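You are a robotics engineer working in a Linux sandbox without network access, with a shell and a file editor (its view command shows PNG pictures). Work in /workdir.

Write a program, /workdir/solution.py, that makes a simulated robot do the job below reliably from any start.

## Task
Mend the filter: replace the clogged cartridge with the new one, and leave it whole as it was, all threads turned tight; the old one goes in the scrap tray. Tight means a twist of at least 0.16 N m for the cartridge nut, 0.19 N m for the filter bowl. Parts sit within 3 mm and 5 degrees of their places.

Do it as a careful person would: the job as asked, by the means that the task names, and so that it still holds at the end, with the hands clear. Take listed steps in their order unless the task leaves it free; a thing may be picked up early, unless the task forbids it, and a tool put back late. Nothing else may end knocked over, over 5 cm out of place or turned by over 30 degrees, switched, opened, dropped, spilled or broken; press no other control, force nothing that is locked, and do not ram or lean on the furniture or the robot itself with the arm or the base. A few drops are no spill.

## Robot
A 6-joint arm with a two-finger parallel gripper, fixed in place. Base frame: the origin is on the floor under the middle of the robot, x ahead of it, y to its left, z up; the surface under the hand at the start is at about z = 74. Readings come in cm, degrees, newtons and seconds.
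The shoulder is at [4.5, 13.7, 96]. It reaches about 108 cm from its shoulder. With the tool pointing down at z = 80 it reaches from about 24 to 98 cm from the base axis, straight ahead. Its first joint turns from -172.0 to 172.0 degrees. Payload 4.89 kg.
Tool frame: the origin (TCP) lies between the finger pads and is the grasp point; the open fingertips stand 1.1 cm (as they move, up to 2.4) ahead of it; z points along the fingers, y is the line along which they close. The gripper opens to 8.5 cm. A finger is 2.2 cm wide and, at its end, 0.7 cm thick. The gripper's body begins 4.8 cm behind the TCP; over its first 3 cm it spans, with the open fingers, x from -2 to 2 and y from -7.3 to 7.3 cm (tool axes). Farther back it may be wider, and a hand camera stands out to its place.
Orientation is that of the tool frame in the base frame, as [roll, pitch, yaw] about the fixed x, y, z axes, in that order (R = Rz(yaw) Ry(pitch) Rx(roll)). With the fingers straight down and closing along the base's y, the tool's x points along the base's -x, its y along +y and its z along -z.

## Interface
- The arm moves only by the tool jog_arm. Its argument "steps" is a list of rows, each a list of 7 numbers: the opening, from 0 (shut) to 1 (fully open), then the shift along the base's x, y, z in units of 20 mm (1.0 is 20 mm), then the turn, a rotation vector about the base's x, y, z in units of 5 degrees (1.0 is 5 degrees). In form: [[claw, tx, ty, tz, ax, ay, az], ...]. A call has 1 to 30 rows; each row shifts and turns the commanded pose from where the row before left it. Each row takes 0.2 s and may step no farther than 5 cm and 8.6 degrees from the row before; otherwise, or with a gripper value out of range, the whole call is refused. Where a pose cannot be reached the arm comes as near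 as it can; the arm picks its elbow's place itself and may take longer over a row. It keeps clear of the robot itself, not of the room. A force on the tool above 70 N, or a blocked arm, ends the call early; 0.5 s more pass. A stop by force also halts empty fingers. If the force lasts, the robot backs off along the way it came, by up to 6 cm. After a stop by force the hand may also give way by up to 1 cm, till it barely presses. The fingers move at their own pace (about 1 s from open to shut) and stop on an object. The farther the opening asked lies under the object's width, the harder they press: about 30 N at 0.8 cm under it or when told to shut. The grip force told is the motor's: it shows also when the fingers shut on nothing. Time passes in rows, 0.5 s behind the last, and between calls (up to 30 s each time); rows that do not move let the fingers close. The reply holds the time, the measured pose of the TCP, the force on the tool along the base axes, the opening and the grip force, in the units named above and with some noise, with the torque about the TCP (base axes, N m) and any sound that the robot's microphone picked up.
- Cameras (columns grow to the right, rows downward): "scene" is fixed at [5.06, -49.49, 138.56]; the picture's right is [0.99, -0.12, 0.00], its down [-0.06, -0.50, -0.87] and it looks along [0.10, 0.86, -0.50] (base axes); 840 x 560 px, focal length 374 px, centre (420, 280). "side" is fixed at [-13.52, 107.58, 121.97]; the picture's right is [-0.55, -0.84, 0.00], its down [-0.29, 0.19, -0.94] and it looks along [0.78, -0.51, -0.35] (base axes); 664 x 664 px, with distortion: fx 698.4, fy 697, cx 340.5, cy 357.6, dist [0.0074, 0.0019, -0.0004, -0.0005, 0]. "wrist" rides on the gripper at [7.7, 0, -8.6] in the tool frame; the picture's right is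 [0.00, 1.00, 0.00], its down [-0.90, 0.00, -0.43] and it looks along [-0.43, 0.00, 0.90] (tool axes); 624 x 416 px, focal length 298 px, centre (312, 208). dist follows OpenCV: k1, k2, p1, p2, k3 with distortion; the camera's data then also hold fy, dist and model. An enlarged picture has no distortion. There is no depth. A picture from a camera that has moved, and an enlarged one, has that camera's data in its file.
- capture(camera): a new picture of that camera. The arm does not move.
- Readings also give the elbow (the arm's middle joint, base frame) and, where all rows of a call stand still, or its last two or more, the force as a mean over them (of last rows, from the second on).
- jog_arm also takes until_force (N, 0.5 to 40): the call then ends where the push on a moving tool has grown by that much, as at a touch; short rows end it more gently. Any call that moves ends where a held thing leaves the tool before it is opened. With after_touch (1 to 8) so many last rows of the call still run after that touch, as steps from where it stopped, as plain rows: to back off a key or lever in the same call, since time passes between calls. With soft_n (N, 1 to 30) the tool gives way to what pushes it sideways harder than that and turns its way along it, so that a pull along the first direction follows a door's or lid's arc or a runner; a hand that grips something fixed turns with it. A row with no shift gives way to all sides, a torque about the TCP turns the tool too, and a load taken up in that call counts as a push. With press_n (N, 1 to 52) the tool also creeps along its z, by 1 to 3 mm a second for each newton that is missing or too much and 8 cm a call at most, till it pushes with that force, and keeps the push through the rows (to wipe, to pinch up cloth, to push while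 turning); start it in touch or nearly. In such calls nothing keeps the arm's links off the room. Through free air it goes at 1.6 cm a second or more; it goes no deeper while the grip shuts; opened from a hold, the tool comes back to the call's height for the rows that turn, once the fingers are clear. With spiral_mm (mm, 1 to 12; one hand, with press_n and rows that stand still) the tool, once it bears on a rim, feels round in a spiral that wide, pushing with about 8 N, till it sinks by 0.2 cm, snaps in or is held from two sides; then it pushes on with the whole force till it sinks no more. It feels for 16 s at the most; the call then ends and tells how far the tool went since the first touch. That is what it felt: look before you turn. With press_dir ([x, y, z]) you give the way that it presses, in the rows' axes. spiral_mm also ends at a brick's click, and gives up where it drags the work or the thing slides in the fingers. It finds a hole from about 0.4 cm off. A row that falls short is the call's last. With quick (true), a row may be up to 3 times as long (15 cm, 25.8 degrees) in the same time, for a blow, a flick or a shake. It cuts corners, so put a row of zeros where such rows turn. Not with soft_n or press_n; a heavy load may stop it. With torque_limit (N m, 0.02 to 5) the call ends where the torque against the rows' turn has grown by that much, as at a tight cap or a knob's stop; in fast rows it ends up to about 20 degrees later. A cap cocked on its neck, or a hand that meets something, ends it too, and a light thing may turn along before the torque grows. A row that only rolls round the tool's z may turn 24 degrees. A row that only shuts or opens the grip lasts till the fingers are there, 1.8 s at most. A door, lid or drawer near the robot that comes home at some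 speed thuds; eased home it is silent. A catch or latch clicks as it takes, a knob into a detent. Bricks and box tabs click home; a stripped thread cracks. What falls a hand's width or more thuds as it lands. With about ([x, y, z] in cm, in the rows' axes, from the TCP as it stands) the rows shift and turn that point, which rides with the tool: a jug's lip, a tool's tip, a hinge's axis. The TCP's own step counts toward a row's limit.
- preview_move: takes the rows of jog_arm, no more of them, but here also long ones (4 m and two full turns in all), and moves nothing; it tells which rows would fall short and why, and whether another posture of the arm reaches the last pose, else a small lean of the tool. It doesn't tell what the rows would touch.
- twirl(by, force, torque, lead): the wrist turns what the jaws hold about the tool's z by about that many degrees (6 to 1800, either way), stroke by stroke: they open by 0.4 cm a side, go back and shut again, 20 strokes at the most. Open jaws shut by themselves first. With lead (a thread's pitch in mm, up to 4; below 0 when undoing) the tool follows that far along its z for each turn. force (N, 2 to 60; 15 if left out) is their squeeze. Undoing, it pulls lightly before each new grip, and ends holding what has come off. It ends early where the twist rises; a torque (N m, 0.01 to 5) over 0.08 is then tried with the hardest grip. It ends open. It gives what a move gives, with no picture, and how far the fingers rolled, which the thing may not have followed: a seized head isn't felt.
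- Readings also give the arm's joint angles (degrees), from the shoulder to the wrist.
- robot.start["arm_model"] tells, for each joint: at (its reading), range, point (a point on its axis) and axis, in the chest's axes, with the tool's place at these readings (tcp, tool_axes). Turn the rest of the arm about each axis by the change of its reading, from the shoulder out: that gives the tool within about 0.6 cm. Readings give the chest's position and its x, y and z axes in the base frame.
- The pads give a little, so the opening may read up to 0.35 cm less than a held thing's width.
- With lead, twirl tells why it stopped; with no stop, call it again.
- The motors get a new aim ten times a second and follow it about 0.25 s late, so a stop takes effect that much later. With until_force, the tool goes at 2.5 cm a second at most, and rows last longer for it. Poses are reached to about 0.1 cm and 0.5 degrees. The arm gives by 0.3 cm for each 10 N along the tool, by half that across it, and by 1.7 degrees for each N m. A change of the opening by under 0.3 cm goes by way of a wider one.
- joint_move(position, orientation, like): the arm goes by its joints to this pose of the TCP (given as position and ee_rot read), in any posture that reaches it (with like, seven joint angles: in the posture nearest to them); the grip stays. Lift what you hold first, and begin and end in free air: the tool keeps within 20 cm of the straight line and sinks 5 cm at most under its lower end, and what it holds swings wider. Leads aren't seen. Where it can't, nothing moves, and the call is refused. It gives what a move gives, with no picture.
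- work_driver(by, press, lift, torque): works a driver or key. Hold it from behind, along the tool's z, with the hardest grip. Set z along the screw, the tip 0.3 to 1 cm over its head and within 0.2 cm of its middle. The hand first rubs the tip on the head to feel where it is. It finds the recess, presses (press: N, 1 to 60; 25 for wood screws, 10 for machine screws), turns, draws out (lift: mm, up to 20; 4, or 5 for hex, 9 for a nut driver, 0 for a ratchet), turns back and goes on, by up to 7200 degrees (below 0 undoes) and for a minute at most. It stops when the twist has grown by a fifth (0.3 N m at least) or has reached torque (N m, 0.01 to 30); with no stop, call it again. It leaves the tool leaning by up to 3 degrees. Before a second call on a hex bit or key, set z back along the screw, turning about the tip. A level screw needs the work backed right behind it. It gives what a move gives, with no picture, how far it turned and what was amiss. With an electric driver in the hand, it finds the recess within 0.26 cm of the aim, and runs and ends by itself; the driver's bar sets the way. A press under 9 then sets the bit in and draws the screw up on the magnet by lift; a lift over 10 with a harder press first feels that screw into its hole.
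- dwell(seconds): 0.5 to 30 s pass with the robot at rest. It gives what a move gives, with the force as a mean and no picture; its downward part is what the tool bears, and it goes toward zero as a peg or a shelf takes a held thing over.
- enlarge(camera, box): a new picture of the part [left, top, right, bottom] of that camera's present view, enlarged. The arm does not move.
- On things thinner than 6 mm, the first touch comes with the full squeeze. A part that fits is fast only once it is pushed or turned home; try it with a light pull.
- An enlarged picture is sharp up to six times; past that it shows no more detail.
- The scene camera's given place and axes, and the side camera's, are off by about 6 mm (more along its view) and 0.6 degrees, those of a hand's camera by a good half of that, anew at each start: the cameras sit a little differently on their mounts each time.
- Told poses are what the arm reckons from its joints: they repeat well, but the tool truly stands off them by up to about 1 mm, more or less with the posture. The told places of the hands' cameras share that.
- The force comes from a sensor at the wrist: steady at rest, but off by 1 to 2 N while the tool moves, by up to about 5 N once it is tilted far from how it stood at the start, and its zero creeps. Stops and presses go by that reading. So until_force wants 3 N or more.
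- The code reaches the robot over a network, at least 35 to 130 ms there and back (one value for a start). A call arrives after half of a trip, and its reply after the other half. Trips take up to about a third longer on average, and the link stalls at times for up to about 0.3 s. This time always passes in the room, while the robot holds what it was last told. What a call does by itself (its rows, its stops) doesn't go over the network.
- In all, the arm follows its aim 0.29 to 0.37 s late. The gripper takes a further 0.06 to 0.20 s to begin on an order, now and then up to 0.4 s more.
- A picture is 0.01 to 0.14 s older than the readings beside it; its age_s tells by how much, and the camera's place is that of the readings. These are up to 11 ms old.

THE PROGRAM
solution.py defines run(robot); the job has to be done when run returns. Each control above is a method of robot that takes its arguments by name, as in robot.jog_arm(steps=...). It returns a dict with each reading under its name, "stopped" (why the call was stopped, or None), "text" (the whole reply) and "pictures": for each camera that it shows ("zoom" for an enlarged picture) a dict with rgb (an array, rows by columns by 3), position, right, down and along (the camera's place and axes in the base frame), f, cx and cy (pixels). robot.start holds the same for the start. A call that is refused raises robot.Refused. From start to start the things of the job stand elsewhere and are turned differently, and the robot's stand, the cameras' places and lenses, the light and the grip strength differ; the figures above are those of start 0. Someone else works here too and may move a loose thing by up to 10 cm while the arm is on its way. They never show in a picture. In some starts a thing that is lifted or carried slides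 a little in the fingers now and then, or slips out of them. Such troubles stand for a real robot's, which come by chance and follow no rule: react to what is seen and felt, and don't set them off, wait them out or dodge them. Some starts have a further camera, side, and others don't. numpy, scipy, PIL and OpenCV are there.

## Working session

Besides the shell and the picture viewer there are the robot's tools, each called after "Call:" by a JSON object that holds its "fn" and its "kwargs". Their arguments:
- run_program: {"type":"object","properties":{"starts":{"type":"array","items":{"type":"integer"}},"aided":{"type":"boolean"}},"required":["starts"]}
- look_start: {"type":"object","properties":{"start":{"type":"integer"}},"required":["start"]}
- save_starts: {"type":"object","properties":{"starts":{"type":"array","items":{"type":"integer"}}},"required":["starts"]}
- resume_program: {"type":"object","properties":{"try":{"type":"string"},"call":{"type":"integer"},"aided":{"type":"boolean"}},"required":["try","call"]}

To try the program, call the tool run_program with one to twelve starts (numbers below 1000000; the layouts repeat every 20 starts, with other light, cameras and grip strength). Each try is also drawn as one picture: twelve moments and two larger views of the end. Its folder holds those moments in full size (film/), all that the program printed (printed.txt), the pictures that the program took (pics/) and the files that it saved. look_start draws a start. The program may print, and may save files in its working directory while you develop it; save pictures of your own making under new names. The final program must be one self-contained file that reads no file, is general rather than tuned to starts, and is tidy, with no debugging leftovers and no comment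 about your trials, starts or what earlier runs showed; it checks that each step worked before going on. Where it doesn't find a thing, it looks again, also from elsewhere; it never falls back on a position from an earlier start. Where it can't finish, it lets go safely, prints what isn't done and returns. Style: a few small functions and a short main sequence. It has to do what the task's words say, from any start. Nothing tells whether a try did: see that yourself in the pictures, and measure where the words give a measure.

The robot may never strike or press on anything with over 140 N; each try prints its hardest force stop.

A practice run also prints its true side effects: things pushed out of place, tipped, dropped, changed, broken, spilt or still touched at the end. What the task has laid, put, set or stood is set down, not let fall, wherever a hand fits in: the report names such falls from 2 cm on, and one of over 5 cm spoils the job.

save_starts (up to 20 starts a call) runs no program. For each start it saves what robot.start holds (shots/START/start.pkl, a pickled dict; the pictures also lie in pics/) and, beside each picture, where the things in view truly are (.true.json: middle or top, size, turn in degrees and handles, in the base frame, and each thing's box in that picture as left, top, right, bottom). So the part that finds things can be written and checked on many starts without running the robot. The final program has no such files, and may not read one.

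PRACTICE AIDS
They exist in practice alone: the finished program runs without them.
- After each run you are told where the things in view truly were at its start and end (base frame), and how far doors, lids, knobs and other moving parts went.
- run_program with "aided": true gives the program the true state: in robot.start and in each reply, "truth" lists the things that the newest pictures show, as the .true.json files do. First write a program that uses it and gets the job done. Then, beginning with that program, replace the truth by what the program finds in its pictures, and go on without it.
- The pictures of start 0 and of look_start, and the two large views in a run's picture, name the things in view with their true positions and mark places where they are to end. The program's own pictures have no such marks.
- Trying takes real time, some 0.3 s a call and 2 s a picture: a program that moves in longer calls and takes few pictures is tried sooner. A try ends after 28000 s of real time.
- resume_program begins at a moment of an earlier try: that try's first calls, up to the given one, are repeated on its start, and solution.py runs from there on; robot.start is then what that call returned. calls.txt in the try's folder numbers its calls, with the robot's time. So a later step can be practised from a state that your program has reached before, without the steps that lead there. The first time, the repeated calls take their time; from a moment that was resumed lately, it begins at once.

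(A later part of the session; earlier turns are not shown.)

```bash
cd /workdir && cat dev/final.py
```

```text
"""Mend the vacuum filter: bowl and nut off, cartridge swapped, nut and bowl on again.

Things are found with the wrist camera and then centred by feel.
Units are cm, degrees, N and N m, in the base frame; heights count from the bench.
"""
from collections import namedtuple

import cv2
import numpy as np
from scipy.spatial import cKDTree
from scipy.spatial.transform import Rotation

BENCH = 74.0         # z of the work surface
CLEAR = 13.5         # higher than the filter and its parts
OVERVIEW = 32.0      # higher than the instruction board
REACH = 96.5         # how far out the hand gets with its fingers down
OPEN = 8.5           # widest opening of the gripper
FINGERTIP = 2.38     # how far the nearly shut fingers reach beyond the TCP
WRIST = 160          # how far the wrist is turned either way from its middle
BLOCK = (6.9, 7.9)   # outline of the filter's blue block, as the bowl lets it be seen
TRAY = (12.3, 16.0)  # outline of the red scrap tray
FAINT = 0.25         # fit of a sighting that is worth a closer look
SURE = 0.6           # fit of a sighting that is beyond doubt
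UP = np.array([0.0, 0.0, 1.0])
ROUND = np.arange(0, 360, 15)
VIEWPOINTS = [(0, 0, 0), (0, 0, 90), (0, 0, -90), (0, -15, 0), (20, 0, 0), (0, 15, 0), (-14, 0, 0),
              (20, -20, 90), (20, 20, -90)]  # back, swing about the base, turn of the wrist

# body: the length that has the full width; grip: the TCP above the foot; seat: the mounted foot.
Part = namedtuple('Part', 'name pale width height body grip seat pitch turns twist', defaults=(0, 0, 0))
BOWL = Part('filter bowl', True, 5.45, 8.8, 8.4, 6.3, 3.4, pitch=0.2, turns=3, twist=0.35)
NUT = Part('cartridge nut', False, 2.45, 1.8, 1.4, 2.55, 8.9, pitch=0.1, turns=6, twist=0.3)
OLD = Part('clogged cartridge', False, 3.4, 5.5, 5.5, 4.7, 3.4)
NEW = Part('new cartridge', True, 3.4, 5.5, 5.5, 4.7, 3.4)

# places: where each part was last; blanks: where a sighting proved wrong; tries: where a grip was tried.
Site = namedtuple('Site', 'axis tray places blanks tries')
Sighting = namedtuple('Sighting', 'fit xy axis', defaults=(0, None, None))


class Mishap(Exception):
    """A step went wrong in a way that another attempt can mend."""


class Slip(Mishap):
    """The held part left the fingers."""


class Stuck(Exception):
    """The job cannot go on."""


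def heading(degrees):
    return np.stack([np.cos(np.radians(degrees)), np.sin(np.radians(degrees))], -1)


def bearing(vector):
    return np.degrees(np.arctan2(vector[1], vector[0]))


def wrap(degrees):
    return (degrees + 180) % 360 - 180


def distance(a, b):
    return np.linalg.norm(np.subtract(a, b), axis=-1)


def ramp(values, none, full):
    return np.clip((values - none) / (full - none), 0, 1)


def attitude(yaw, tilt):
    """Fingers down, the camera looking along yaw, the fingers swung that way by tilt."""
    return Rotation.from_euler('yz', [180 - tilt, yaw], degrees=True)


def rim(part, axis):
    """Points round the end of the part that the axis points to, from its centre."""
    across = np.linalg.svd([axis])[2][1:]
    return heading(ROUND) @ across * part.width / 2 + axis * part.body / 2


def room(spots, things):
    """The free distance from each spot to the nearest of the things, given as (xy, radius)."""
    return np.min([distance(spots, xy) - radius for xy, radius in things], axis=0)


# ---------------------------------------------------------------- seeing

def below_bench(shade):
    """How far each pixel falls short of the bare bench around it, whose shade follows glare."""
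    local = np.median(shade[shade > 0.12])
    for _ in range(6):
        bare = abs(shade - local) < 0.06
        weight = bare + 1e-3
        local = cv2.blur(np.where(bare, shade, local) * weight, (91, 91)) / cv2.blur(weight, (91, 91))
    return local - shade


class View:
    """A picture with its camera, and maps of its colours relative to the bench."""

    def __init__(self, picture, camera_error=0.0, opening=OPEN):
        self.eye = np.add(picture['position'], camera_error)
        self.axes = np.array([picture[name] for name in ('right', 'down', 'along')])
        self.focal, self.centre = picture['f'], np.array([picture['cx'], picture['cy']])
        smooth = cv2.GaussianBlur(picture['rgb'].astype(np.float32), (0, 0), 0.8)
        red, green, blue = np.log(smooth + 4).transpose(2, 0, 1)
        self.cool = below_bench(red - blue)  # 0 for the bench, in shadow too; 0.5 for grey
        bare = abs(self.cool) < 0.08
        self.light = green - np.median(green[bare])
        self.dim = ramp(self.light, -0.5, -0.8)
        self.red = ramp(red - green, 0.5, 0.9)
        self.blue = ramp(self.cool, 0.65, 0.95) * ramp(self.light, -2.2, -1.8)
        grey, black = ramp(self.cool, 0.08, 0.16), ramp(self.light, -1.3, -1.6)
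        hue = red - green - 0.3 * (green - blue)  # alike for the bench in glare and out of it
        ruddy = ramp(hue - np.median(hue[bare]), 0.06, 0.1)
        drab = ramp(below_bench((red + 3 * green) / 4 - blue), 0.02, 0.06)
        brown = np.maximum(ruddy, drab) * ramp(self.light, -0.25, -0.45)
        self.solid = np.max([grey, black, brown], axis=0) * (1 - self.red)
        right, down = (np.indices(red.shape)[::-1] - self.centre[:, None, None]) / self.focal
        self.fingers = (down > 0.09) & (abs(right) > opening / 26) | (down > 0.64)

    def pixels(self, points):
        local = (points - self.eye) @ self.axes.T
        return self.centre + self.focal * local[..., :2] / local[..., 2:]

    def points(self, pixels, height):
        """Where the rays through these pixels are at that height."""
        rays = np.c_[(pixels - self.centre) / self.focal, np.ones(len(pixels))] @ self.axes
        return self.eye + rays * (BENCH + height - self.eye[2]) / rays[:, 2:]

    def sample(self, shade, pixels, *layers):
        """A map's values at these pixels; NaN behind the fingers and outside the picture."""
        inside = np.clip(pixels, 0, np.array(shade.shape[1::-1]) - 1)
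        at = tuple(np.moveaxis(inside.round().astype(int), -1, 0)[::-1])
        return np.where(self.fingers[at] | (inside != pixels).any(-1), np.nan, shade[at + layers])

    def find_box(self, shade, size):
        """The patch of that shade and size which has the most bare bench around it."""
        mask = cv2.morphologyEx(np.uint8(shade > 0.5), cv2.MORPH_CLOSE, np.ones((3, 3)))
        best = Sighting()
        for outline in cv2.findContours(mask, cv2.RETR_EXTERNAL, cv2.CHAIN_APPROX_NONE)[0]:
            xy, sides, _ = cv2.minAreaRect(np.float32(self.points(outline[:, 0], 1.8)[:, :2]))
            if np.allclose(sorted(sides), size, atol=2):
                ring = np.c_[xy + (size[1] / 2 + 4) * heading(ROUND), np.full(len(ROUND), BENCH)]
                fit = 1 - np.nan_to_num(self.sample(self.solid, self.pixels(ring)), nan=0.4).mean()
                if fit > best.fit:
                    best = Sighting(fit, np.array(xy))
        return best

    def hidden_in_tray(self, xy):
        """How many square cm of the red tray at xy are hidden by something in it."""
        grid = np.mgrid[-11:11:0.25, -11:11:0.25, :1].T[0] + [*xy, BENCH + 1.8]
        red = np.uint8(self.sample(self.red, self.pixels(grid)) > 0.5)
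        if not red.any():
            return 0
        inside = cv2.fillConvexPoly(np.zeros_like(red), cv2.convexHull(cv2.findNonZero(red)), 1)
        return cv2.morphologyEx(inside - red, cv2.MORPH_OPEN, np.ones((7, 7))).sum() * 0.25 ** 2

    def edges(self, grain):
        """For each direction of ROUND, how near each pixel lies to an edge that faces that way."""
        def slopes(shade):
            down, right = np.gradient(cv2.GaussianBlur(shade, (0, 0), grain / 2))
            return (right + 1j * down) * grain * 1000

        light, cool = slopes(self.light), slopes(2 * self.cool)
        slope = np.where(abs(light) > abs(cool), light, cool)
        crests = cv2.Canny(np.int16(slope.real), np.int16(slope.imag), 35, 70, L2gradient=True) > 0
        facing = [crests & (abs(np.cos(np.angle(slope) - way)) > 0.92) for way in np.radians(ROUND)]
        gaps = [cv2.distanceTransform(np.uint8(~edge), cv2.DIST_L2, 3) for edge in facing]
        return ramp(np.dstack(gaps), 2.5 * grain, 0.7 * grain)

    def tone(self, part):
        """Where the picture has a colour that the part can have."""
        pale = ramp(self.light, -0.7, -0.4) * (part is not OLD or self.cool > 0.25)
        return self.solid * (1 - self.blue) * (pale if part.pale else 1 - pale)

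    def match(self, part, centres, axis, edges, tone):
        """For each centre, the fit (0 to 1): edges on the outline, the part within, bench without."""
        spokes, middles = heading(ROUND), self.pixels(centres)[:, None]
        rims = self.pixels(centres[:, None] + np.vstack([rim(part, axis), rim(part, -axis)]))
        bounds = ((rims - middles) @ spokes.T).max(1)[:, None] / np.maximum(spokes @ spokes.T, 1e-6)

        def share(shade, scale, *layers):
            values = self.sample(shade, middles + spokes * bounds.min(2)[..., None] * scale, *layers)
            return np.nansum(values, 1) / np.maximum(np.isfinite(values).sum(1), 0.8 * len(spokes))

        if part.pale:  # its flank may be in deep shade
            within = share(np.maximum(self.solid, self.dim), 0.75) * ramp(share(tone, 0.65), 0.1, 0.3)
        else:
            within = share(self.solid, 0.75) * ramp(share(tone, 0.45), 0.2, 0.9)
        without = 0.2 + 0.8 * share(1 - self.solid - self.red * (part is not OLD), 1.25)
        return share(edges, 1, bounds.argmin(2)) * within * without

    def find_part(self, part, others, near, spread):
        """The part, standing or lying, within spread of `near` and where none of the others is."""
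        grain = max(1, part.width * self.focal / (self.eye[2] - BENCH - part.height / 2) / 28)
        edges, tone, step = self.edges(grain), self.tone(part), round(1.5 * grain)
        pixels = np.argwhere(cv2.blur(tone, (6 * step, 6 * step))[::step, ::step] > 0.12)[:, ::-1] * step
        places = self.points(pixels, part.width / 2)[:, :2]
        pixels = pixels[(distance(places, near) < spread) & (room(places, others) > part.width / 2)]
        best = Sighting()
        for axis in [UP, *(np.r_[way, 0] for way in heading(ROUND[ROUND < 180]))]:
            centres = self.points(pixels, (part.height if axis[2] else part.width) / 2)
            fits = self.match(part, centres, axis, edges, tone) * (1 if axis[2] else 0.9)
            if fits.max(initial=0) > best.fit:
                peak = (fits > 0.92 * fits.max()) & (distance(centres, centres[fits.argmax()]) < 1)
                centre = centres[peak].mean(0)
                best = Sighting(fits.max(), centre[:2], self.foot_to_top(part, centre, axis))
        return best

    def foot_to_top(self, part, centre, axis):
        """Point the axis of a lying part: the bowl's away from its black ring, others outward."""
        ends = self.pixels(centre + 0.9 * np.array([rim(part, axis), rim(part, -axis)]))
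        ahead, behind = self.sample(self.light, ends)
        sign = np.nansum(ahead - behind) if part is BOWL else axis @ centre
        return axis if axis[2] or sign > 0 else -axis

    def find_spot(self, near, wanted):
        """The place nearest to `near` that has the wanted room of bare bench around it."""
        taken = cv2.morphologyEx(np.uint8(self.solid + self.red > 0.5), cv2.MORPH_OPEN, np.ones((4, 4)))
        taken = np.pad((taken | self.fingers)[1:-1, 1:-1], 1, constant_values=1)
        spots = self.points(np.argwhere(taken[::5, ::5] == 0)[:, ::-1] * 5, 0)[:, :2]
        free = cKDTree(self.points(np.argwhere(taken)[::3, ::-1], 0)[:, :2]).query(spots)[0]
        best = np.argmax(np.minimum(free, wanted) - 0.1 * distance(spots, near))
        return Sighting(free[best] / wanted, spots[best])


# ---------------------------------------------------------------- moving

class Hand:
    """The gripper: its commanded pose, its last readings and the part that it holds."""

    def __init__(self, robot):
        self.robot, self.now = robot, robot.start
        self.opening, self.held = OPEN, None
        self.upset = set()  # names of the parts that may no longer be upright
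        self.bench = BENCH  # as the arm reckons it
        self.camera_error, self.attempt = np.zeros(3), 0
        self.resync()

    @property
    def position(self):
        return np.array(self.now['position'], float)

    @property
    def height(self):
        return self.position[2] - self.bench

    @property
    def middle(self):
        """The yaw from which the wrist can turn equally far either way."""
        return self.now['joint angles'][0]

    def resync(self):
        """Take the measured pose for the commanded one."""
        self.aim = self.position
        self.rotation = Rotation.from_euler('xyz', self.now['ee_rot'], degrees=True)
        _, across, fingers = self.rotation.as_matrix().T
        rough = self.middle - self.now['joint angles'][-1]
        self.yaw = rough + wrap(bearing(across) - 90 - rough)
        self.tilt = np.degrees(np.arcsin(fingers[:2] @ heading(self.yaw)))

    def jog(self, shift=(0, 0, 0), turns=((0, 0, 0),), **options):
        """One row for each turn, all with the same shift; tells why it stopped, if it did."""
        rows = [np.r_[self.opening / OPEN, np.divide(shift, 2), np.divide(turn, 5)] for turn in turns]
        self.now = self.robot.jog_arm(steps=np.array(rows).tolist(), **options)
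        stopped = self.now['stopped']
        if stopped and 'left the tool' in stopped:
            self.now = self.robot.dwell(seconds=3)
        if self.held and self.now['gripper_width'] < self.held.width - 1:
            self.upset.add(self.held.name)
            self.open()
            self.resync()
            raise Slip('it slipped out of the fingers')
        return stopped

    def move(self, to=None, yaw=None, tilt=0, pace=2.5, turn=8, **options):
        """Go straight, by pace and turn a row at most; False if something stopped the hand."""
        to = self.aim if to is None else np.array(to, float)
        yaw = self.yaw if yaw is None else yaw
        shift = to - self.aim
        swing = np.hypot(yaw - self.yaw, tilt - self.tilt)
        count = int(np.ceil(max(1, np.linalg.norm(shift) / pace, swing / turn)))
        angles = np.linspace([self.yaw, self.tilt], [yaw, tilt], count + 1)[1:]
        poses = [self.rotation] + [attitude(*pair) for pair in angles]
        turns = [(b * a.inv()).as_rotvec(degrees=True) for a, b in zip(poses, poses[1:])]
        for first in range(0, count, 30):
            stopped = self.jog(shift / count, turns[first:first + 30], **options)
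            if stopped and swing < 3 and "row's line" in self.now['text']:
                self.aim = self.aim + shift * ((self.position - self.aim) @ shift) / (shift @ shift)
                self.rotation = poses[-1]
                return False
            if stopped or 'out of reach' in self.now['text']:
< truncated lines 298-391 >
...wl')
    for turn in (0, -90, 0, -90):
        hand.move(yaw=bearing(xy) + turn, turn=23)
        hand.move([*xy, hand.aim[2]])
        hand.take(BOWL)
        across = heading(hand.yaw + 90)
        xy = xy + across * ((hand.position[:2] - xy) @ across)
        hand.open(BOWL.width + 1.6)
    return xy


def top_error(hand, top):
    """Touch the part under the hand, either side of its middle: how far is its top above that height?"""
    hand.rise(top + FINGERTIP + 2.5 - hand.height)
    hand.open(1.9)
    hand.lower(top + FINGERTIP - 0.8, pace=0.15)
    felt = hand.height - FINGERTIP
    hand.rise(1.5)
    return felt - top


def feel_height(hand, axis):
    """Touch the top of the mounted bowl, and learn from it how far the arm's z is off."""
    hand.move([*axis, hand.aim[2]])
    error = top_error(hand, BOWL.seat + BOWL.height)
    if abs(error) > 0.7:
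        raise Stuck('cannot feel the top of the bowl')
    hand.bench += error


def find_tray(hand, near):
    return search(hand, 'scrap tray', near, lambda view: view.find_box(view.red, TRAY)).xy


def tray_filling(hand, tray):
    """The area that the tray's contents hide, seen from above it."""
    hand.overlook(tray)
    return hand.look().hidden_in_tray(tray)


def free_spot(hand, site, wanted):
    """A bare place on the bench, on this side of the filter."""
    before = site.axis - 18 * heading(bearing(site.axis))
    return search(hand, 'bare bench', before, lambda view: view.find_spot(site.axis, wanted)).xy


def others(site, part):
    """The filter and the other parts, each as (xy, radius)."""
    return [(site.axis, 3.5)] + [(xy, p.width / 2) for p, xy in site.places.items() if p != part]


def locate(hand, site, part):
    """Find the part, looking first where it was last; every other attempt passes over the blanks."""
    near = site.places.get(part, site.axis)
    things = others(site, part) + [(xy, 1) for xy in site.blanks if hand.attempt % 2]
    seen = search(hand, part.name, near, lambda view: view.find_part(part, things, near, 40))
    if seen.fit > SURE:
        site.places[part] = seen.xy
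    return seen


def see_below(hand, site, part, xy, least_fit=FAINT):
    """Look at the part, which should be at xy, under the hand."""
    seen = hand.look().find_part(part, others(site, part), xy, 6)
    if seen.fit < least_fit or distance(seen.xy, hand.aim[:2]) > 2.5:
        site.blanks.append(xy)
        raise Mishap('it is not where it was seen')
    site.places[part] = seen.xy
    return seen


def roomy_yaw(site, part, xy, turns, sweep):
    """The turn that leaves fingers and camera most room in their sweep; the next best on each new try."""
    things = others(site, part) + [(site.tray, np.mean(TRAY) / 2)]

    def worth(turn):
        yaws = bearing(xy) + turn + np.linspace(0, sweep, 3)
        outline = np.vstack([6 * heading(yaws + 90), 6 * heading(yaws - 90), -9 * heading(yaws)])
        return np.minimum(room(xy + outline, things), 4).mean() - abs(turn + sweep / 2) / 2000

    rank = sum(distance(xy, tried) < 1.5 for tried in site.tries)
    return bearing(xy) + sorted(turns, key=worth, reverse=True)[rank % len(turns)]


# ---------------------------------------------------------------- threads

def grip_mounted(hand, site, part, turns_up, turn):
    """Take a new grip on a part that is so many turns up its thread, with the wrist at turn."""
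    hand.open(part.width + 1.6)
    hand.move([*site.axis, hand.aim[2]])
    hand.move(yaw=hand.middle + turn, turn=23)
    if not hand.lower(part.seat + part.grip + part.pitch * np.clip(turns_up, 0, part.turns)):
        raise Mishap('the fingers did not pass it')
    hand.take(part)


def stroke(hand, part, end, pace, limit):
    """Turn the wrist to end, following the thread; False if the twist reached the limit."""
    yaw = hand.middle + end
    hand.rise(part.pitch * (yaw - hand.yaw) / 720)
    return hand.move(yaw=yaw, turn=pace, torque_limit=limit)


def comes_free(hand):
    """Pull lightly on the held part."""
    before = hand.height
    hand.rise(0.5)
    if hand.height > before + 0.25 and abs(hand.now['force'][2]) < 6:
        return True
    hand.rise(-0.5)
    return False


def take_off(hand, site, part):
    """Grip the part on the filter and turn it till it is free."""
    hand.travel(site.axis, bearing(site.axis))
    hand.settle()
    if not part.turns:
        return grip_mounted(hand, site, part, 0, 0)
    for strokes in range(part.turns + 3):
        grip_mounted(hand, site, part, strokes * WRIST / 180, -WRIST)
        stroke(hand, part, WRIST, 20, limit=1.0)
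        if comes_free(hand):
            return
    raise Stuck(f'the thread of the {part.name} does not let go')


def run_down(hand, site, part):
    """Turn a part whose thread has caught till it meets its seat."""
    for strokes in range(1, part.turns + 3):
        grip_mounted(hand, site, part, part.turns - strokes * WRIST / 180, WRIST)
        if not stroke(hand, part, -WRIST, 12, limit=0.1):
            return


def tighten(hand, site, part):
    for _ in range(3):
        grip_mounted(hand, site, part, 0, 100)
        hand.now = hand.robot.twirl(by=150, force=30, torque=part.twist, lead=part.pitch * 10)
        tight = 'rose to the torque' in hand.now['text']
        hand.resync()
        hand.open(part.width + 1.6)
        if tight:
            return
    raise Stuck(f'the {part.name} does not come tight')


# ---------------------------------------------------------------- fetching

def grip_fallen(hand, part, seen, yaw, excess=0.3):
    """Grip a part as it has come to rest, standing or lying."""
    hand.travel(seen.xy, bearing(seen.xy) + np.clip(wrap(yaw - bearing(seen.xy)), -172, 172))
    hand.open(part.width + 2)
    lying = max(FINGERTIP + 0.17, min(part.width, part.height) / 2 + 0.6)
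    hand.lower(part.grip if seen.axis[2] else lying)
    hand.take(part, excess)


def grip_any_way(hand, site, part, seen):
    """Grip the part in the way that has most room; a lying one across or end to end."""
    turns = wrap(bearing(seen.axis) - bearing(seen.xy) + np.arange(0, 360, 30 if seen.axis[2] else 90))
    yaw = roomy_yaw(site, part, seen.xy, turns, sweep=0)
    site.tries.append(seen.xy)
    if abs(heading(yaw + 90) @ seen.axis[:2]) < 0.5:
        return grip_fallen(hand, part, seen, yaw, excess=0.1)  # no tray wall with it
    endways = part._replace(width=part.height, height=part.width)
    grip_fallen(hand, endways, seen, yaw, excess=0.8)  # it may sit askew


def tip(hand, site, part, seen):
    """Take a fallen part to a free spot and swing it a quarter turn, its far end upward."""
    spot = free_spot(hand, site, wanted=14)
    grip_fallen(hand, part, seen, bearing(seen.xy if seen.axis[2] else seen.axis))
    height = hand.height
    length = part.width if seen.axis[2] else part.height
    ahead = max(1, 2.6 - length / 2)  # so that the part lands before the fingers do
    hand.travel(spot, bearing(spot))
    site.places[part] = spot
    hand.lower(height)
    hand.open(part.width + 0.5)
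    hand.move([*spot + ahead * heading(hand.yaw), hand.bench + height + 0.5], tilt=-50, turn=5)
    hand.lower(height, tilt=-50)
    hand.take(part)
    hand.rise(part.height / 2 + 2, tilt=-50)
    hand.move(tilt=40, turn=5)
    hand.lower(FINGERTIP, pace=0.12, tilt=40)
    hand.open()
    hand.rise(10, tilt=40)


def bring_near(hand, site, part, seen):
    """Reach for a far part with the fingers swung outward, and bring it to a free spot."""
    spot = free_spot(hand, site, wanted=14)
    hand.travel((REACH - 5) * heading(bearing(seen.xy)), bearing(seen.xy))
    hand.move([*seen.xy, hand.aim[2]], tilt=35, until_force=8)
    seen = see_below(hand, site, part, seen.xy, least_fit=FAINT / 2)
    height = part.grip if seen.axis[2] else FINGERTIP
    hand.move([*seen.xy, hand.aim[2]], tilt=35, until_force=8)
    hand.lower(height, tilt=35)
    hand.take(part._replace(width=min(part.width, part.height)), excess=3)  # across or end to end
    hand.rise(CLEAR, pace=1.5, tilt=35)
    hand.move([*spot, hand.aim[2]], bearing(spot), tilt=35)
    site.places[part] = spot
    if hand.lower(height + 1, tilt=35):
        hand.lower(FINGERTIP, pace=0.12, tilt=35)
    hand.open()
    hand.rise(10, tilt=35)


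def grip_crosswise(hand, site, part):
    """Grip the standing part, then again a quarter turn on, so that it is in the hand's middle."""
    hand.open(part.width + 2.4)
    if not hand.lower(part.grip):
        raise Mishap('the fingers did not pass it')
    hand.take(part, excess=0.2)
    hand.open(part.width + 2)
    place, yaw = hand.aim, hand.yaw
    if not hand.move(yaw=yaw - 90, turn=5, torque_limit=0.3):
        hand.move(place, yaw, turn=5)
        hand.take(part)
        set_down(hand, site, part, free_spot(hand, site, wanted=10))
        raise Mishap('the hand had no room to turn')
    hand.take(part)


def check_upright(hand, site, part):
    """Feel the top of the held, standing part, to tell whether it is on its head; grip it again."""
    hand.open(part.width + 2)
    if abs(top_error(hand, part.height)) > 0.2:
        tip(hand, site, part, Sighting(1, hand.aim[:2], UP))
        raise Mishap('it stood on its head')
    hand.upset.remove(part.name)
    hand.move(yaw=hand.yaw + 90)
    grip_crosswise(hand, site, part)


def pick_up(hand, site, part):
    """Find the part on the bench, see it again from nearer, and grip it; upright, unless it is scrap."""
    seen = locate(hand, site, part)
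    if seen.fit > 0.5 - 0.03 * hand.attempt and np.linalg.norm(seen.xy) > REACH:
        bring_near(hand, site, part, seen)
        raise Mishap('it was out of reach')
    yaw = roomy_yaw(site, part, seen.xy, range(90 - WRIST, WRIST, 25), sweep=-90)
    hand.travel(seen.xy, yaw, until_force=8)
    seen = see_below(hand, site, part, seen.xy)
    if part is OLD:
        return grip_any_way(hand, site, part, seen)
    site.tries.append(seen.xy)
    if not seen.axis[2]:
        hand.upset.add(part.name)
        tip(hand, site, part, seen)
        raise Mishap('it lay on its side')
    hand.lower(part.height + 3)
    hand.move([*see_below(hand, site, part, seen.xy).xy, hand.aim[2]])
    grip_crosswise(hand, site, part)
    if part.name in hand.upset:
        check_upright(hand, site, part)


def fetch(hand, site, part):
    """Get the part into the hand: from the filter if it may be there, else from the bench."""
    if hand.held:
        return
    if part in site.places and distance(site.places[part], site.axis) < 2:
        try:
            return take_off(hand, site, part)
        except Mishap as mishap:
            print(f'{part.name}, on the filter: {mishap}')
    pick_up(hand, site, part)


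# ---------------------------------------------------------------- placing

def set_down(hand, site, part, xy, floor=0.0):
    """Carry the held part to xy, lower it till it stands and let go."""
    hand.travel(xy, bearing(xy))
    if hand.lower(floor + part.grip + 2):
        hand.lower(floor + FINGERTIP - 1, pace=0.12)
    site.places[part] = xy
    hand.open(hand.held.width + 2.4)
    hand.travel(xy, hand.yaw)


def put_on(hand, site, part):
    """Lower the held part onto the filter and start its thread; False if it does not go on."""
    height = part.seat + part.grip + part.pitch * part.turns
    hand.travel(site.axis, bearing(site.axis) + WRIST - 20)
    hand.settle()
    hand.lower(height - 1.5, pace=0.25)
    if hand.height > height + 0.15:
        hand.jog(turns=np.zeros((3, 3)), press_n=6, spiral_mm=5)
        hand.resync()
    if hand.height > height + 2:
        return False
    if part.turns:
        stroke(hand, part, -WRIST, 12, limit=0.1)
    return not (part.turns and comes_free(hand))


# ---------------------------------------------------------------- the job

def park(hand, site, part):
    """Stand the part on the bench, and learn from its picture how far the camera is off."""
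    spot = free_spot(hand, site, wanted=10)
    fetch(hand, site, part)
    set_down(hand, site, part, spot)
    seen = hand.look().find_part(part, others(site, part), spot, 6)
    if seen.fit > 0.4 and seen.axis[2] and distance(seen.xy, spot) < 1.5:
        hand.camera_error += hand.rotation.inv().apply([*spot - seen.xy, 0])


def scrap(hand, site, part):
    """Stand the part in the tray, unless it has slipped into it, and see that it is there."""
    end_face = np.pi * part.width ** 2 / 4
    tray = find_tray(hand, site.tray)
    if part.name in hand.upset and not hand.held and tray_filling(hand, tray) > 0.7 * end_face:
        return
    fetch(hand, site, part)
    hand.travel(tray, bearing(tray))
    view = hand.look()
    seen = view.find_box(view.red, TRAY)
    tray = seen.xy if seen.fit > 0.3 else find_tray(hand, tray)
    set_down(hand, site, part, tray, floor=0.4)
    if distance(find_tray(hand, tray), tray) > 3 or tray_filling(hand, tray) < 0.3 * end_face:
        raise Mishap('it is not in the tray')


def mount(hand, site, part):
    """Put the part on the filter, check that it is down on its seat, and tighten it."""
    fetch(hand, site, part)
    if not put_on(hand, site, part):
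        hand.upset.add(part.name)
        set_down(hand, site, part, site.places[part])
        raise Mishap('it did not go on')
    site.places[part] = site.axis
    if part.turns:
        run_down(hand, site, part)
    hand.open(part.width + 1.6)
    if abs(top_error(hand, part.seat + part.height)) > 0.2:
        raise Mishap('it is not down on its seat')
    if part.turns:
        tighten(hand, site, part)


def persist(hand, site, step, part):
    """Do the step, anew after each mishap."""
    for attempt in range(14):
        hand.attempt = attempt
        try:
            return step(hand, site, part)
        except Mishap as mishap:
            print(f'{part.name}: {mishap}')
            if isinstance(mishap, Slip):
                site.places[part] = hand.aim[:2] if distance(hand.aim[:2], site.axis) > 10 else site.axis
    raise Stuck(f'too many mishaps with the {part.name}')


def withdraw(hand):
    """Put down what the hand may still hold, and take the hand away."""
    try:
        if hand.held:
            hand.lower(0, pace=0.25)
            hand.open(hand.held.width + 2.4)
        hand.overlook(hand.aim[:2], back=15)
    except (Mishap, hand.robot.Refused) as trouble:
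        print(f'Withdrawing: {trouble}')


def run(robot):
    hand = Hand(robot)
    steps = [(locate, NEW), (park, BOWL), (park, NUT), (scrap, OLD),
             (mount, NEW), (mount, NUT), (mount, BOWL)]
    try:
        axis = feel_axis(hand, find_filter(hand))
        feel_height(hand, axis)
        site = Site(axis, find_tray(hand, axis), dict.fromkeys([BOWL, NUT, OLD], axis), [], [])
        while steps:
            persist(hand, site, *steps[0])
            steps.pop(0)
    except (Stuck, Mishap, robot.Refused) as trouble:
        print(f'Stopped: {trouble}. Not done:', ', '.join(f'{s.__name__} the {p.name}' for s, p in steps))
    withdraw(hand)
```

```bash
cd /workdir && cat dev/build.sh dev/wrap.py dev/res243.py dev/farput.py dev/crop.py dev/brief.py; ls runs | tail -30
```

```text
#!/bin/bash
cd /workdir && cat dev/final.py dev/wrap.py "$@" > solution.py && python -c "import solution" && rm -f log.txt


# ================= development wrapper =================
import json as _json, sys as _sys, time as _time, traceback as _tb
_LOG=open('log.txt','w',buffering=1)
def L(*a): _LOG.write(' '.join(str(x) for x in a)+'\n')
_print=print
def print(*a,**k): L('PRINT',*a); _print(*a,**k)
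_SKIP=("joints allow a turn about the tool's z of",'time_s','position','ee_rot','force','torque','gripper_width','grasp_force','joint angles','elbow','chest position','chest axes','mean force')
def _stack():
    f=_sys._getframe(2); names=[]; part=''
    while f:
        n=f.f_code.co_name
        if n in('run','_run'): break
        if n not in('jog','call','<lambda>','<listcomp>','persist','rise','move'): names.append(n)
        if not part and isinstance(f.f_locals.get('part'),Part): part=f.f_locals['part'].name.replace('cartridge','c').replace(' ','')
        f=f.f_back
    return part,names
class _Spy:
    def __init__(s,r): s.r=r; s.start=r.start; s.Refused=r.Refused; s.n=0; s.T={}; s.last=r.start; s.hook=None
    def __getattr__(s,name):
        def call(**k):
            part,names=_stack()
            if s.hook: s.hook(s,name,k,part,names)
            r=getattr(s.r,name)(**k); s.n+=1
            fresh=[t['name'] for t in r.get('truth',[])]
            for t in r.get('truth',[]): s.T[t['name']]=t
            tag=part+' '+'<'.join(names[:3])
            if name=='capture':
                p=r['pictures'][k['camera']]; base=f"v_{s.n:03d}_{names[1]}_{part}"
                cv2.imwrite(base+'.png',p['rgb'][...,::-1])
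                _json.dump({'cam':{a:np.asarray(v).tolist() for a,v in p.items() if a!='rgb'},'truth':s.T,'fresh':fresh,'position':s.last['position'],'ee_rot':s.last['ee_rot'],'w':s.last['gripper_width']},open(base+'.json','w'))
                L(s.n,tag,'PIC'); return r
            s.last=r
            extra=[l[:110] for l in r['text'].split('\n') if l.split(':')[0] not in _SKIP]
            L(f"{s.n} {tag} t{r['time_s']} p{r['position']} r{r['ee_rot']} F{r.get('mean force',r['force'])} Tz{r['torque'][2]} w{r['gripper_width']} g{r['grasp_force']:.0f}",*extra)
            return r
        return call
def _trace(owner,name):
    f=getattr(owner,name) if not isinstance(owner,dict) else owner[name]
    def call(*a,**k):
        t=_time.process_time(); r=f(*a,**k)
        L('   =',name,[np.round(x,2).tolist() if x is not None else None for x in r] if isinstance(r,Sighting) else np.round(np.array(r,float),2).tolist(),f'cpu{_time.process_time()-t:.1f}'); return r
    if isinstance(owner,dict): owner[name]=call
    else: setattr(owner,name,call)
for _n in('find_box','find_part','find_spot'): _trace(View,_n)
for _n in('find_filter','feel_axis','top_error','comes_free','tray_filling'): _trace(globals(),_n)
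_run=run
HOOK=None
def run(robot):
    spy=_Spy(robot); spy.hook=HOOK
    try: _run(spy)
    except Exception: L('CRASH',_tb.format_exc()); raise

def _run(robot):
    hand=Hand(robot); hand.opening=5
    axis=np.array([66.44,45.26])
    site=Site(axis,np.array([55.9,66.0]),{BOWL:np.array([56.1,36.2]),NUT:np.array([49.4,47.7]),NEW:np.array([69.4,24.3]),OLD:np.array([58.35,64.35])},[],[])
    hand.upset.add(OLD.name)
    try: persist(hand,site,scrap,OLD)
    except Stuck as e: print('Stopped',e)
    withdraw(hand)

import random as _random
def _run(robot):
    hand=Hand(robot); rnd=_random.Random(str(robot.start['pictures']['scene']['position']))
    axis=feel_axis(hand,find_filter(hand)); site=Site(axis,find_tray(hand,axis),dict.fromkeys([BOWL,NUT,OLD],axis),[],[])
    part=rnd.choice([NEW,NEW,BOWL,NUT])
    if part is not NEW:
        persist(hand,site,locate,NEW); persist(hand,site,park,BOWL)
    if part is NUT: persist(hand,site,park,NUT)
    xy=locate(hand,site,part).xy; way=bearing(xy)
    if part is not NEW or np.linalg.norm(xy)<75: way=bearing(axis)-rnd.uniform(16,24)
    persist(hand,site,pick_up,part); set_down(hand,site,part,80*heading(way))
    to=rnd.uniform(97,105)*heading(way); L('HOOK to',part.name,to,np.linalg.norm(to))
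    hand.open(); hand.move(tilt=35); hand.lower(part.grip,tilt=35); hand.take(part); hand.move([*to,hand.aim[2]+0.5],tilt=35,until_force=8); hand.lower(FINGERTIP,pace=0.12,tilt=35); hand.open(); hand.rise(10,tilt=35)
    hand.move([*85*heading(way),hand.aim[2]+5]); site.places[part]=92*heading(way)
    persist(hand,site,pick_up,part); L('HOOK holding',hand.held); withdraw(hand)
"""crop.py out ncols radius_cm run:call ...  crop round the true place of the part named in the file"""
import sys,glob,json,cv2,numpy as np
ims=[]
for a in sys.argv[4:]:
    run,n=a.split(':'); f=glob.glob(f'/workdir/runs/{run}/v_{int(n):03d}_*.png')[0]
    im=cv2.imread(f); j=json.load(open(f[:-3]+'json')); c=j['cam']; part=f[:-4].split('_')[-1]
    t=[t for k,t in j['truth'].items() if k.replace('cartridge','c').replace(' ','')==part]
    p=np.array(t[0]['centre']) if t else np.r_[j['position'][:2],76]
    l=(p-c['position'])@np.array([c['right'],c['down'],c['along']]).T
    px=np.array([c['cx'],c['cy']])+c['f']*l[:2]/l[2]
    r=int(c['f']*float(sys.argv[3])/l[2])
    o=cv2.resize(cv2.getRectSubPix(im,(2*r,2*r),tuple(map(float,px))),(300,300),interpolation=cv2.INTER_CUBIC)
    cv2.putText(o,a[9:],(4,16),0,0.55,(0,0,255),2); ims.append(o)
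n=int(sys.argv[2])
while len(ims)%n: ims.append(ims[0]*0)
cv2.imwrite(sys.argv[1],np.vstack([np.hstack(ims[i:i+n]) for i in range(0,len(ims),n)]))
import sys,re
for l in open(sys.argv[1]+'/log.txt'):
    if l.startswith(('   =','PRINT','CRASH','HOOK')) and 'comes_free 0' not in l or 'PIC' in l: print(l.rstrip()[:150].replace('look<look_at<',''))
047_start359
047_start360
047_start361
047_start362
047_start363
048_start364
048_start365
048_start366
048_start367
048_start368
048_start369
048_start370
048_start371
048_start372
048_start373
048_start374
048_start375
049_start372
050_start372
050_start376
050_start377
050_start378
050_start379
050_start380
050_start381
050_start382
050_start383
050_start384
050_start385
050_start386
```

```bash
cd /workdir && sed -n 290,400p dev/final.py
```

```text
        for first in range(0, count, 30):
            stopped = self.jog(shift / count, turns[first:first + 30], **options)
            if stopped and swing < 3 and "row's line" in self.now['text']:
                self.aim = self.aim + shift * ((self.position - self.aim) @ shift) / (shift @ shift)
                self.rotation = poses[-1]
                return False
            if stopped or 'out of reach' in self.now['text']:
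                self.resync()
                return not stopped
        self.aim, self.yaw, self.tilt, self.rotation = to, yaw, tilt, poses[-1]
        return True

    def rise(self, by, **options):
        return self.move(self.aim + by * UP, **options)

    def lower(self, height, pace=0.5, **options):
        """Sink to that height; False if the hand touched something first."""
        return self.rise(height - self.height, pace=pace, until_force=5, **options)

    def travel(self, xy, yaw, height=0, **options):
        """Rise clear of what is on the bench and cross to xy, there no lower than height."""
        clear = CLEAR + (self.held.grip if self.held else FINGERTIP)
        risen = self.height > clear - 0.3 or self.rise(clear - self.height, pace=1.5)
        self.aim = self.position
        if not (risen and self.move([*xy, self.bench + max(clear, height)], yaw, **options)):
            raise Mishap('the hand was stopped on its way')

    def overlook(self, xy, back=0, swing=0, turn=0, height=OVERVIEW):
        """Go high above xy, or to a viewpoint beside it, as near as the arm reaches."""
        radius, way = np.clip(np.linalg.norm(xy) - back, 40, 118 - height), bearing(xy) + swing
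        self.travel(radius * heading(way), way + turn, height)

    def settle(self):
        """Take up what the hand stands beside its aim."""
        for _ in range(4):
            miss = self.aim - self.position
            if np.linalg.norm(miss[:2]) > 0.06 and np.linalg.norm(miss) < 1:
                self.jog(miss * 0.8)

    def open(self, width=OPEN):
        self.opening, self.held = min(width, OPEN), None
        self.jog()

    def take(self, part, excess=0.3):
        """Shut the fingers, and check that their opening is the part's width, or up to excess more."""
        self.open(0)
        if not -0.3 < self.now['gripper_width'] - part.width < excess:
            self.open(part.width + 2.4)
            raise Mishap('the fingers did not close on it')
        self.held = part

    def look(self):
        if not self.held and self.opening < OPEN:
            self.open()
        picture = self.robot.capture(camera='wrist')['pictures']['wrist']
        return View(picture, self.rotation.apply(self.camera_error), self.now['gripper_width'])


# ---------------------------------------------------------------- finding

def search(hand, name, near, finder):
    """Look round `near`, from one side after another, till the finder has a good sighting."""
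    best = Sighting()
    for viewpoint in np.roll(VIEWPOINTS, -hand.attempt, axis=0):
        hand.overlook(near, *viewpoint)
        best = max(best, finder(hand.look()), key=lambda seen: seen.fit)
        if best.fit > SURE:
            break
    if best.fit < FAINT:
        raise Mishap(f'cannot see the {name}')
    return best


def find_block(hand, xy, turn, height):
    hand.overlook(xy, turn=turn, height=height)
    view = hand.look()
    return view.find_box(view.blue, BLOCK)


def find_filter(hand):
    """Sweep the bench for the blue block, beginning where the scene camera shows the red tray."""
    scene = View(hand.robot.start['pictures']['scene'])
    red = np.argwhere(scene.red > 0.9)[:, ::-1]
    first = bearing(np.median(scene.points(red, 2), axis=0) if len(red) > 50 else hand.aim)
    hand.rise(max(0, OVERVIEW - hand.height))
    for swing in (-10, -40, 20, -70, 50):
        for radius in (80, 62):
            block = find_block(hand, radius * heading(first + swing), 0, OVERVIEW + 5)
            if block.fit < 0.5:
                continue
            sides = [find_block(hand, block.xy, turn, OVERVIEW - 3) for turn in (90, -90)]
            if all(seen.fit > 0.5 and distance(seen.xy, block.xy) < 3 for seen in sides):
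                return (sides[0].xy + sides[1].xy) / 2
    raise Stuck('cannot see the filter')


def feel_axis(hand, xy):
    """Grip the mounted bowl crosswise by turns: each grip draws the hand onto the filter's axis."""
    hand.travel(xy, bearing(xy))
    if not hand.lower(BOWL.seat + BOWL.grip):
        raise Stuck('the fingers do not pass the bowl')
    for turn in (0, -90, 0, -90):
        hand.move(yaw=bearing(xy) + turn, turn=23)
        hand.move([*xy, hand.aim[2]])
        hand.take(BOWL)
        across = heading(hand.yaw + 90)
        xy = xy + across * ((hand.position[:2] - xy) @ across)
        hand.open(BOWL.width + 1.6)
    return xy
```

```bash
cd /workdir && ls runs/050_start380 | head -120; python dev/brief.py runs/050_start380 | head -120
```

```text
calls.txt
film
film.png
log.txt
pics
printed.txt
solution.py
v_003_find_block_.json
v_003_find_block_.png
v_005_find_block_.json
v_005_find_block_.png
v_007_find_block_.json
v_007_find_block_.png
v_033_search_.json
v_033_search_.png
v_035_search_newc.json
v_035_search_newc.png
v_037_search_filterbowl.json
v_037_search_filterbowl.png
v_082_park_filterbowl.json
v_082_park_filterbowl.png
v_084_search_cnut.json
v_084_search_cnut.png
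v_157_park_cnut.json
v_157_park_cnut.png
v_159_search_cloggedc.json
v_159_search_cloggedc.png
v_170_scrap_cloggedc.json
v_170_scrap_cloggedc.png
v_179_search_cloggedc.json
v_179_search_cloggedc.png
v_181_tray_filling_cloggedc.json
v_181_tray_filling_cloggedc.png
v_183_search_newc.json
v_183_search_newc.png
v_185_see_below_newc.json
v_185_see_below_newc.png
v_187_see_below_newc.json
v_187_see_below_newc.png
v_209_search_cnut.json
v_209_search_cnut.png
v_211_see_below_cnut.json
v_211_see_below_cnut.png
v_213_see_below_cnut.json
v_213_see_below_cnut.png
v_216_search_cnut.json
v_216_search_cnut.png
v_218_see_below_cnut.json
v_218_see_below_cnut.png
v_220_see_below_cnut.json
v_220_see_below_cnut.png
v_227_search_cnut.json
v_227_search_cnut.png
v_229_see_below_cnut.json
v_229_see_below_cnut.png
v_231_see_below_cnut.json
v_231_see_below_cnut.png
v_238_search_cnut.json
v_238_search_cnut.png
v_240_see_below_cnut.json
v_240_see_below_cnut.png
v_242_see_below_cnut.json
v_242_see_below_cnut.png
v_251_search_cnut.json
v_251_search_cnut.png
v_253_search_cnut.json
v_253_search_cnut.png
v_255_search_cnut.json
v_255_search_cnut.png
v_257_search_cnut.json
v_257_search_cnut.png
v_259_search_cnut.json
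v_259_search_cnut.png
v_261_search_cnut.json
v_261_search_cnut.png
v_263_search_cnut.json
v_263_search_cnut.png
v_265_search_cnut.json
v_265_search_cnut.png
v_267_search_cnut.json
v_267_search_cnut.png
v_269_see_below_cnut.json
v_269_see_below_cnut.png
v_271_see_below_cnut.json
v_271_see_below_cnut.png
v_278_search_cnut.json
v_278_search_cnut.png
v_280_search_cnut.json
v_280_search_cnut.png
v_282_see_below_cnut.json
v_282_see_below_cnut.png
v_284_see_below_cnut.json
v_284_see_below_cnut.png
v_293_search_cnut.json
v_293_search_cnut.png
v_295_see_below_cnut.json
v_295_see_below_cnut.png
v_297_see_below_cnut.json
v_297_see_below_cnut.png
v_304_search_cnut.json
v_304_search_cnut.png
v_306_search_cnut.json
v_306_search_cnut.png
v_308_search_cnut.json
v_308_search_cnut.png
v_310_see_below_cnut.json
v_310_see_below_cnut.png
v_312_see_below_cnut.json
v_312_see_below_cnut.png
v_321_search_cnut.json
v_321_search_cnut.png
v_323_search_cnut.json
v_323_search_cnut.png
v_325_see_below_cnut.json
v_325_see_below_cnut.png
v_327_see_below_cnut.json
v_327_see_below_cnut.png
v_336_search_cnut.json
v_336_search_cnut.png
v_338_see_below_cnut.json
3  look<find_block<find_filter PIC
   = find_box [0.89, [63.43, 55.74], None] cpu0.0
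5  look<find_block<find_filter PIC
   = find_box [0.95, [63.14, 56.26], None] cpu0.0
7  look<find_block<find_filter PIC
   = find_box [0.93, [62.8, 55.55], None] cpu0.0
   = find_filter [62.97, 55.9] cpu0.3
   = feel_axis [62.92, 55.87] cpu0.0
   = top_error 0.02 cpu0.0
33  look<search<find_tray PIC
   = find_box [0.84, [52.38, 76.76], None] cpu0.0
35 newc look<search<locate PIC
   = find_part [0.79, [60.01, 44.08], [0.0, 0.0, 1.0]] cpu1.7
37 filterbowl look<search<free_spot PIC
   = find_spot [1.04, [49.58, 49.26], None] cpu0.0
   = comes_free 1.0 cpu0.0
82 filterbowl look<park PIC
   = find_part [0.91, [49.88, 48.9], [0.0, 0.0, 1.0]] cpu0.5
84 cnut look<search<free_spot PIC
   = find_spot [1.0, [42.04, 62.33], None] cpu0.0
   = comes_free 1.0 cpu0.0
157 cnut look<park PIC
   = find_part [0.87, [42.05, 62.55], [0.0, 0.0, 1.0]] cpu0.4
159 cloggedc look<search<find_tray PIC
   = find_box [1.0, [52.32, 76.65], None] cpu0.0
170 cloggedc look<scrap PIC
   = find_box [0.88, [52.43, 76.58], None] cpu0.0
179 cloggedc look<search<find_tray PIC
   = find_box [1.0, [52.29, 76.61], None] cpu0.0
181 cloggedc look<tray_filling<scrap PIC
   = tray_filling 15.81 cpu0.1
183 newc look<search<locate PIC
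   = find_part [0.9, [59.64, 44.2], [0.0, 0.0, 1.0]] cpu1.4
185 newc look<see_below<pick_up PIC
   = find_part [0.98, [59.76, 44.18], [0.0, 0.0, 1.0]] cpu0.4
187 newc look<see_below<pick_up PIC
   = find_part [0.92, [59.81, 44.18], [0.0, 0.0, 1.0]] cpu0.4
   = top_error -0.04 cpu0.0
209 cnut look<search<locate PIC
   = find_part [0.81, [42.14, 62.47], [0.0, 0.0, 1.0]] cpu1.5
211 cnut look<see_below<pick_up PIC
   = find_part [0.85, [42.14, 62.33], [0.0, 0.0, 1.0]] cpu0.4
213 cnut look<see_below<pick_up PIC
   = find_part [0.14, [46.36, 66.48], [0.97, -0.26, -0.0]] cpu0.3
PRINT cartridge nut: it is not where it was seen
216 cnut look<search<locate PIC
   = find_part [0.91, [47.68, 67.95], [0.0, 0.0, 1.0]] cpu1.3
218 cnut look<see_below<pick_up PIC
   = find_part [0.82, [47.6, 67.87], [0.0, 0.0, 1.0]] cpu0.3
220 cnut look<see_below<pick_up PIC
   = find_part [0.92, [47.63, 67.74], [0.0, 0.0, 1.0]] cpu0.5
PRINT cartridge nut: the fingers did not pass it
227 cnut look<search<locate PIC
   = find_part [0.7, [47.57, 67.9], [0.0, 0.0, 1.0]] cpu1.5
229 cnut look<see_below<pick_up PIC
   = find_part [0.77, [47.6, 67.76], [0.0, 0.0, 1.0]] cpu0.4
231 cnut look<see_below<pick_up PIC
   = find_part [0.85, [47.55, 67.8], [0.0, 0.0, 1.0]] cpu0.5
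PRINT cartridge nut: the fingers did not pass it
238 cnut look<search<locate PIC
   = find_part [0.67, [47.42, 68.05], [0.0, 0.0, 1.0]] cpu1.5
240 cnut look<see_below<pick_up PIC
   = find_part [0.75, [47.62, 67.93], [0.0, 0.0, 1.0]] cpu0.4
242 cnut look<see_below<pick_up PIC
   = find_part [0.83, [47.74, 67.91], [0.0, 0.0, 1.0]] cpu0.6
PRINT cartridge nut: the fingers did not close on it
251 cnut look<search<locate PIC
   = find_part [0.39, [47.62, 67.87], [0.0, 0.0, 1.0]] cpu1.4
253 cnut look<search<locate PIC
   = find_part [0.57, [47.62, 67.9], [0.0, 0.0, 1.0]] cpu1.1
255 cnut look<search<locate PIC
   = find_part [0.57, [47.51, 67.88], [0.0, 0.0, 1.0]] cpu1.0
257 cnut look<search<locate PIC
   = find_part [0.35, [47.5, 67.99], [0.0, 0.0, 1.0]] cpu1.6
259 cnut look<search<locate PIC
   = find_part [0.43, [47.96, 68.09], [0.0, 0.0, 1.0]] cpu1.4
261 cnut look<search<locate PIC
   = find_part [0.59, [47.42, 67.81], [0.0, 0.0, 1.0]] cpu1.0
263 cnut look<search<locate PIC
   = find_part [0.49, [47.55, 67.73], [0.0, 0.0, 1.0]] cpu1.3
265 cnut look<search<locate PIC
   = find_part [0.58, [47.59, 67.66], [0.0, 0.0, 1.0]] cpu1.6
267 cnut look<search<locate PIC
   = find_part [0.5, [47.34, 67.75], [0.0, 0.0, 1.0]] cpu1.5
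269 cnut look<see_below<pick_up PIC
   = find_part [0.56, [47.57, 67.75], [0.0, 0.0, 1.0]] cpu0.4
271 cnut look<see_below<pick_up PIC
   = find_part [0.54, [47.56, 67.69], [0.0, 0.0, 1.0]] cpu0.5
PRINT cartridge nut: the fingers did not pass it
278 cnut look<search<locate PIC
   = find_part [0.52, [47.44, 67.82], [0.0, 0.0, 1.0]] cpu1.2
280 cnut look<search<locate PIC
   = find_part [0.61, [47.39, 67.77], [0.0, 0.0, 1.0]] cpu1.2
282 cnut look<see_below<pick_up PIC
   = find_part [0.59, [47.51, 67.7], [0.0, 0.0, 1.0]] cpu0.3
284 cnut look<see_below<pick_up PIC
   = find_part [0.5, [47.57, 67.59], [0.87, 0.5, 0.0]] cpu0.6
PRINT cartridge nut: the fingers did not close on it
293 cnut look<search<locate PIC
   = find_part [0.67, [47.1, 67.59], [0.0, 0.0, 1.0]] cpu1.1
295 cnut look<see_below<pick_up PIC
   = find_part [0.65, [46.95, 67.52], [0.0, 0.0, 1.0]] cpu0.4
297 cnut look<see_below<pick_up PIC
   = find_part [0.59, [46.98, 67.47], [0.0, 0.0, 1.0]] cpu0.6
PRINT cartridge nut: the fingers did not pass it
304 cnut look<search<locate PIC
   = find_part [0.41, [47.12, 67.4], [0.0, 0.0, 1.0]] cpu1.7
306 cnut look<search<locate PIC
   = find_part [0.59, [47.4, 67.58], [0.0, 0.0, 1.0]] cpu1.4
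308 cnut look<search<locate PIC
   = find_part [0.62, [47.04, 67.28], [0.0, 0.0, 1.0]] cpu1.1
310 cnut look<see_below<pick_up PIC
   = find_part [0.58, [47.21, 67.33], [0.0, 0.0, 1.0]] cpu0.4
312 cnut look<see_below<pick_up PIC
   = find_part [0.51, [47.09, 67.17], [0.0, 0.0, 1.0]] cpu0.5
PRINT cartridge nut: the fingers did not close on it
321 cnut look<search<locate PIC
   = find_part [0.55, [47.46, 67.19], [0.0, 0.0, 1.0]] cpu1.7
323 cnut look<search<locate PIC
   = find_part [0.67, [47.06, 66.95], [0.0, 0.0, 1.0]] cpu1.3
```

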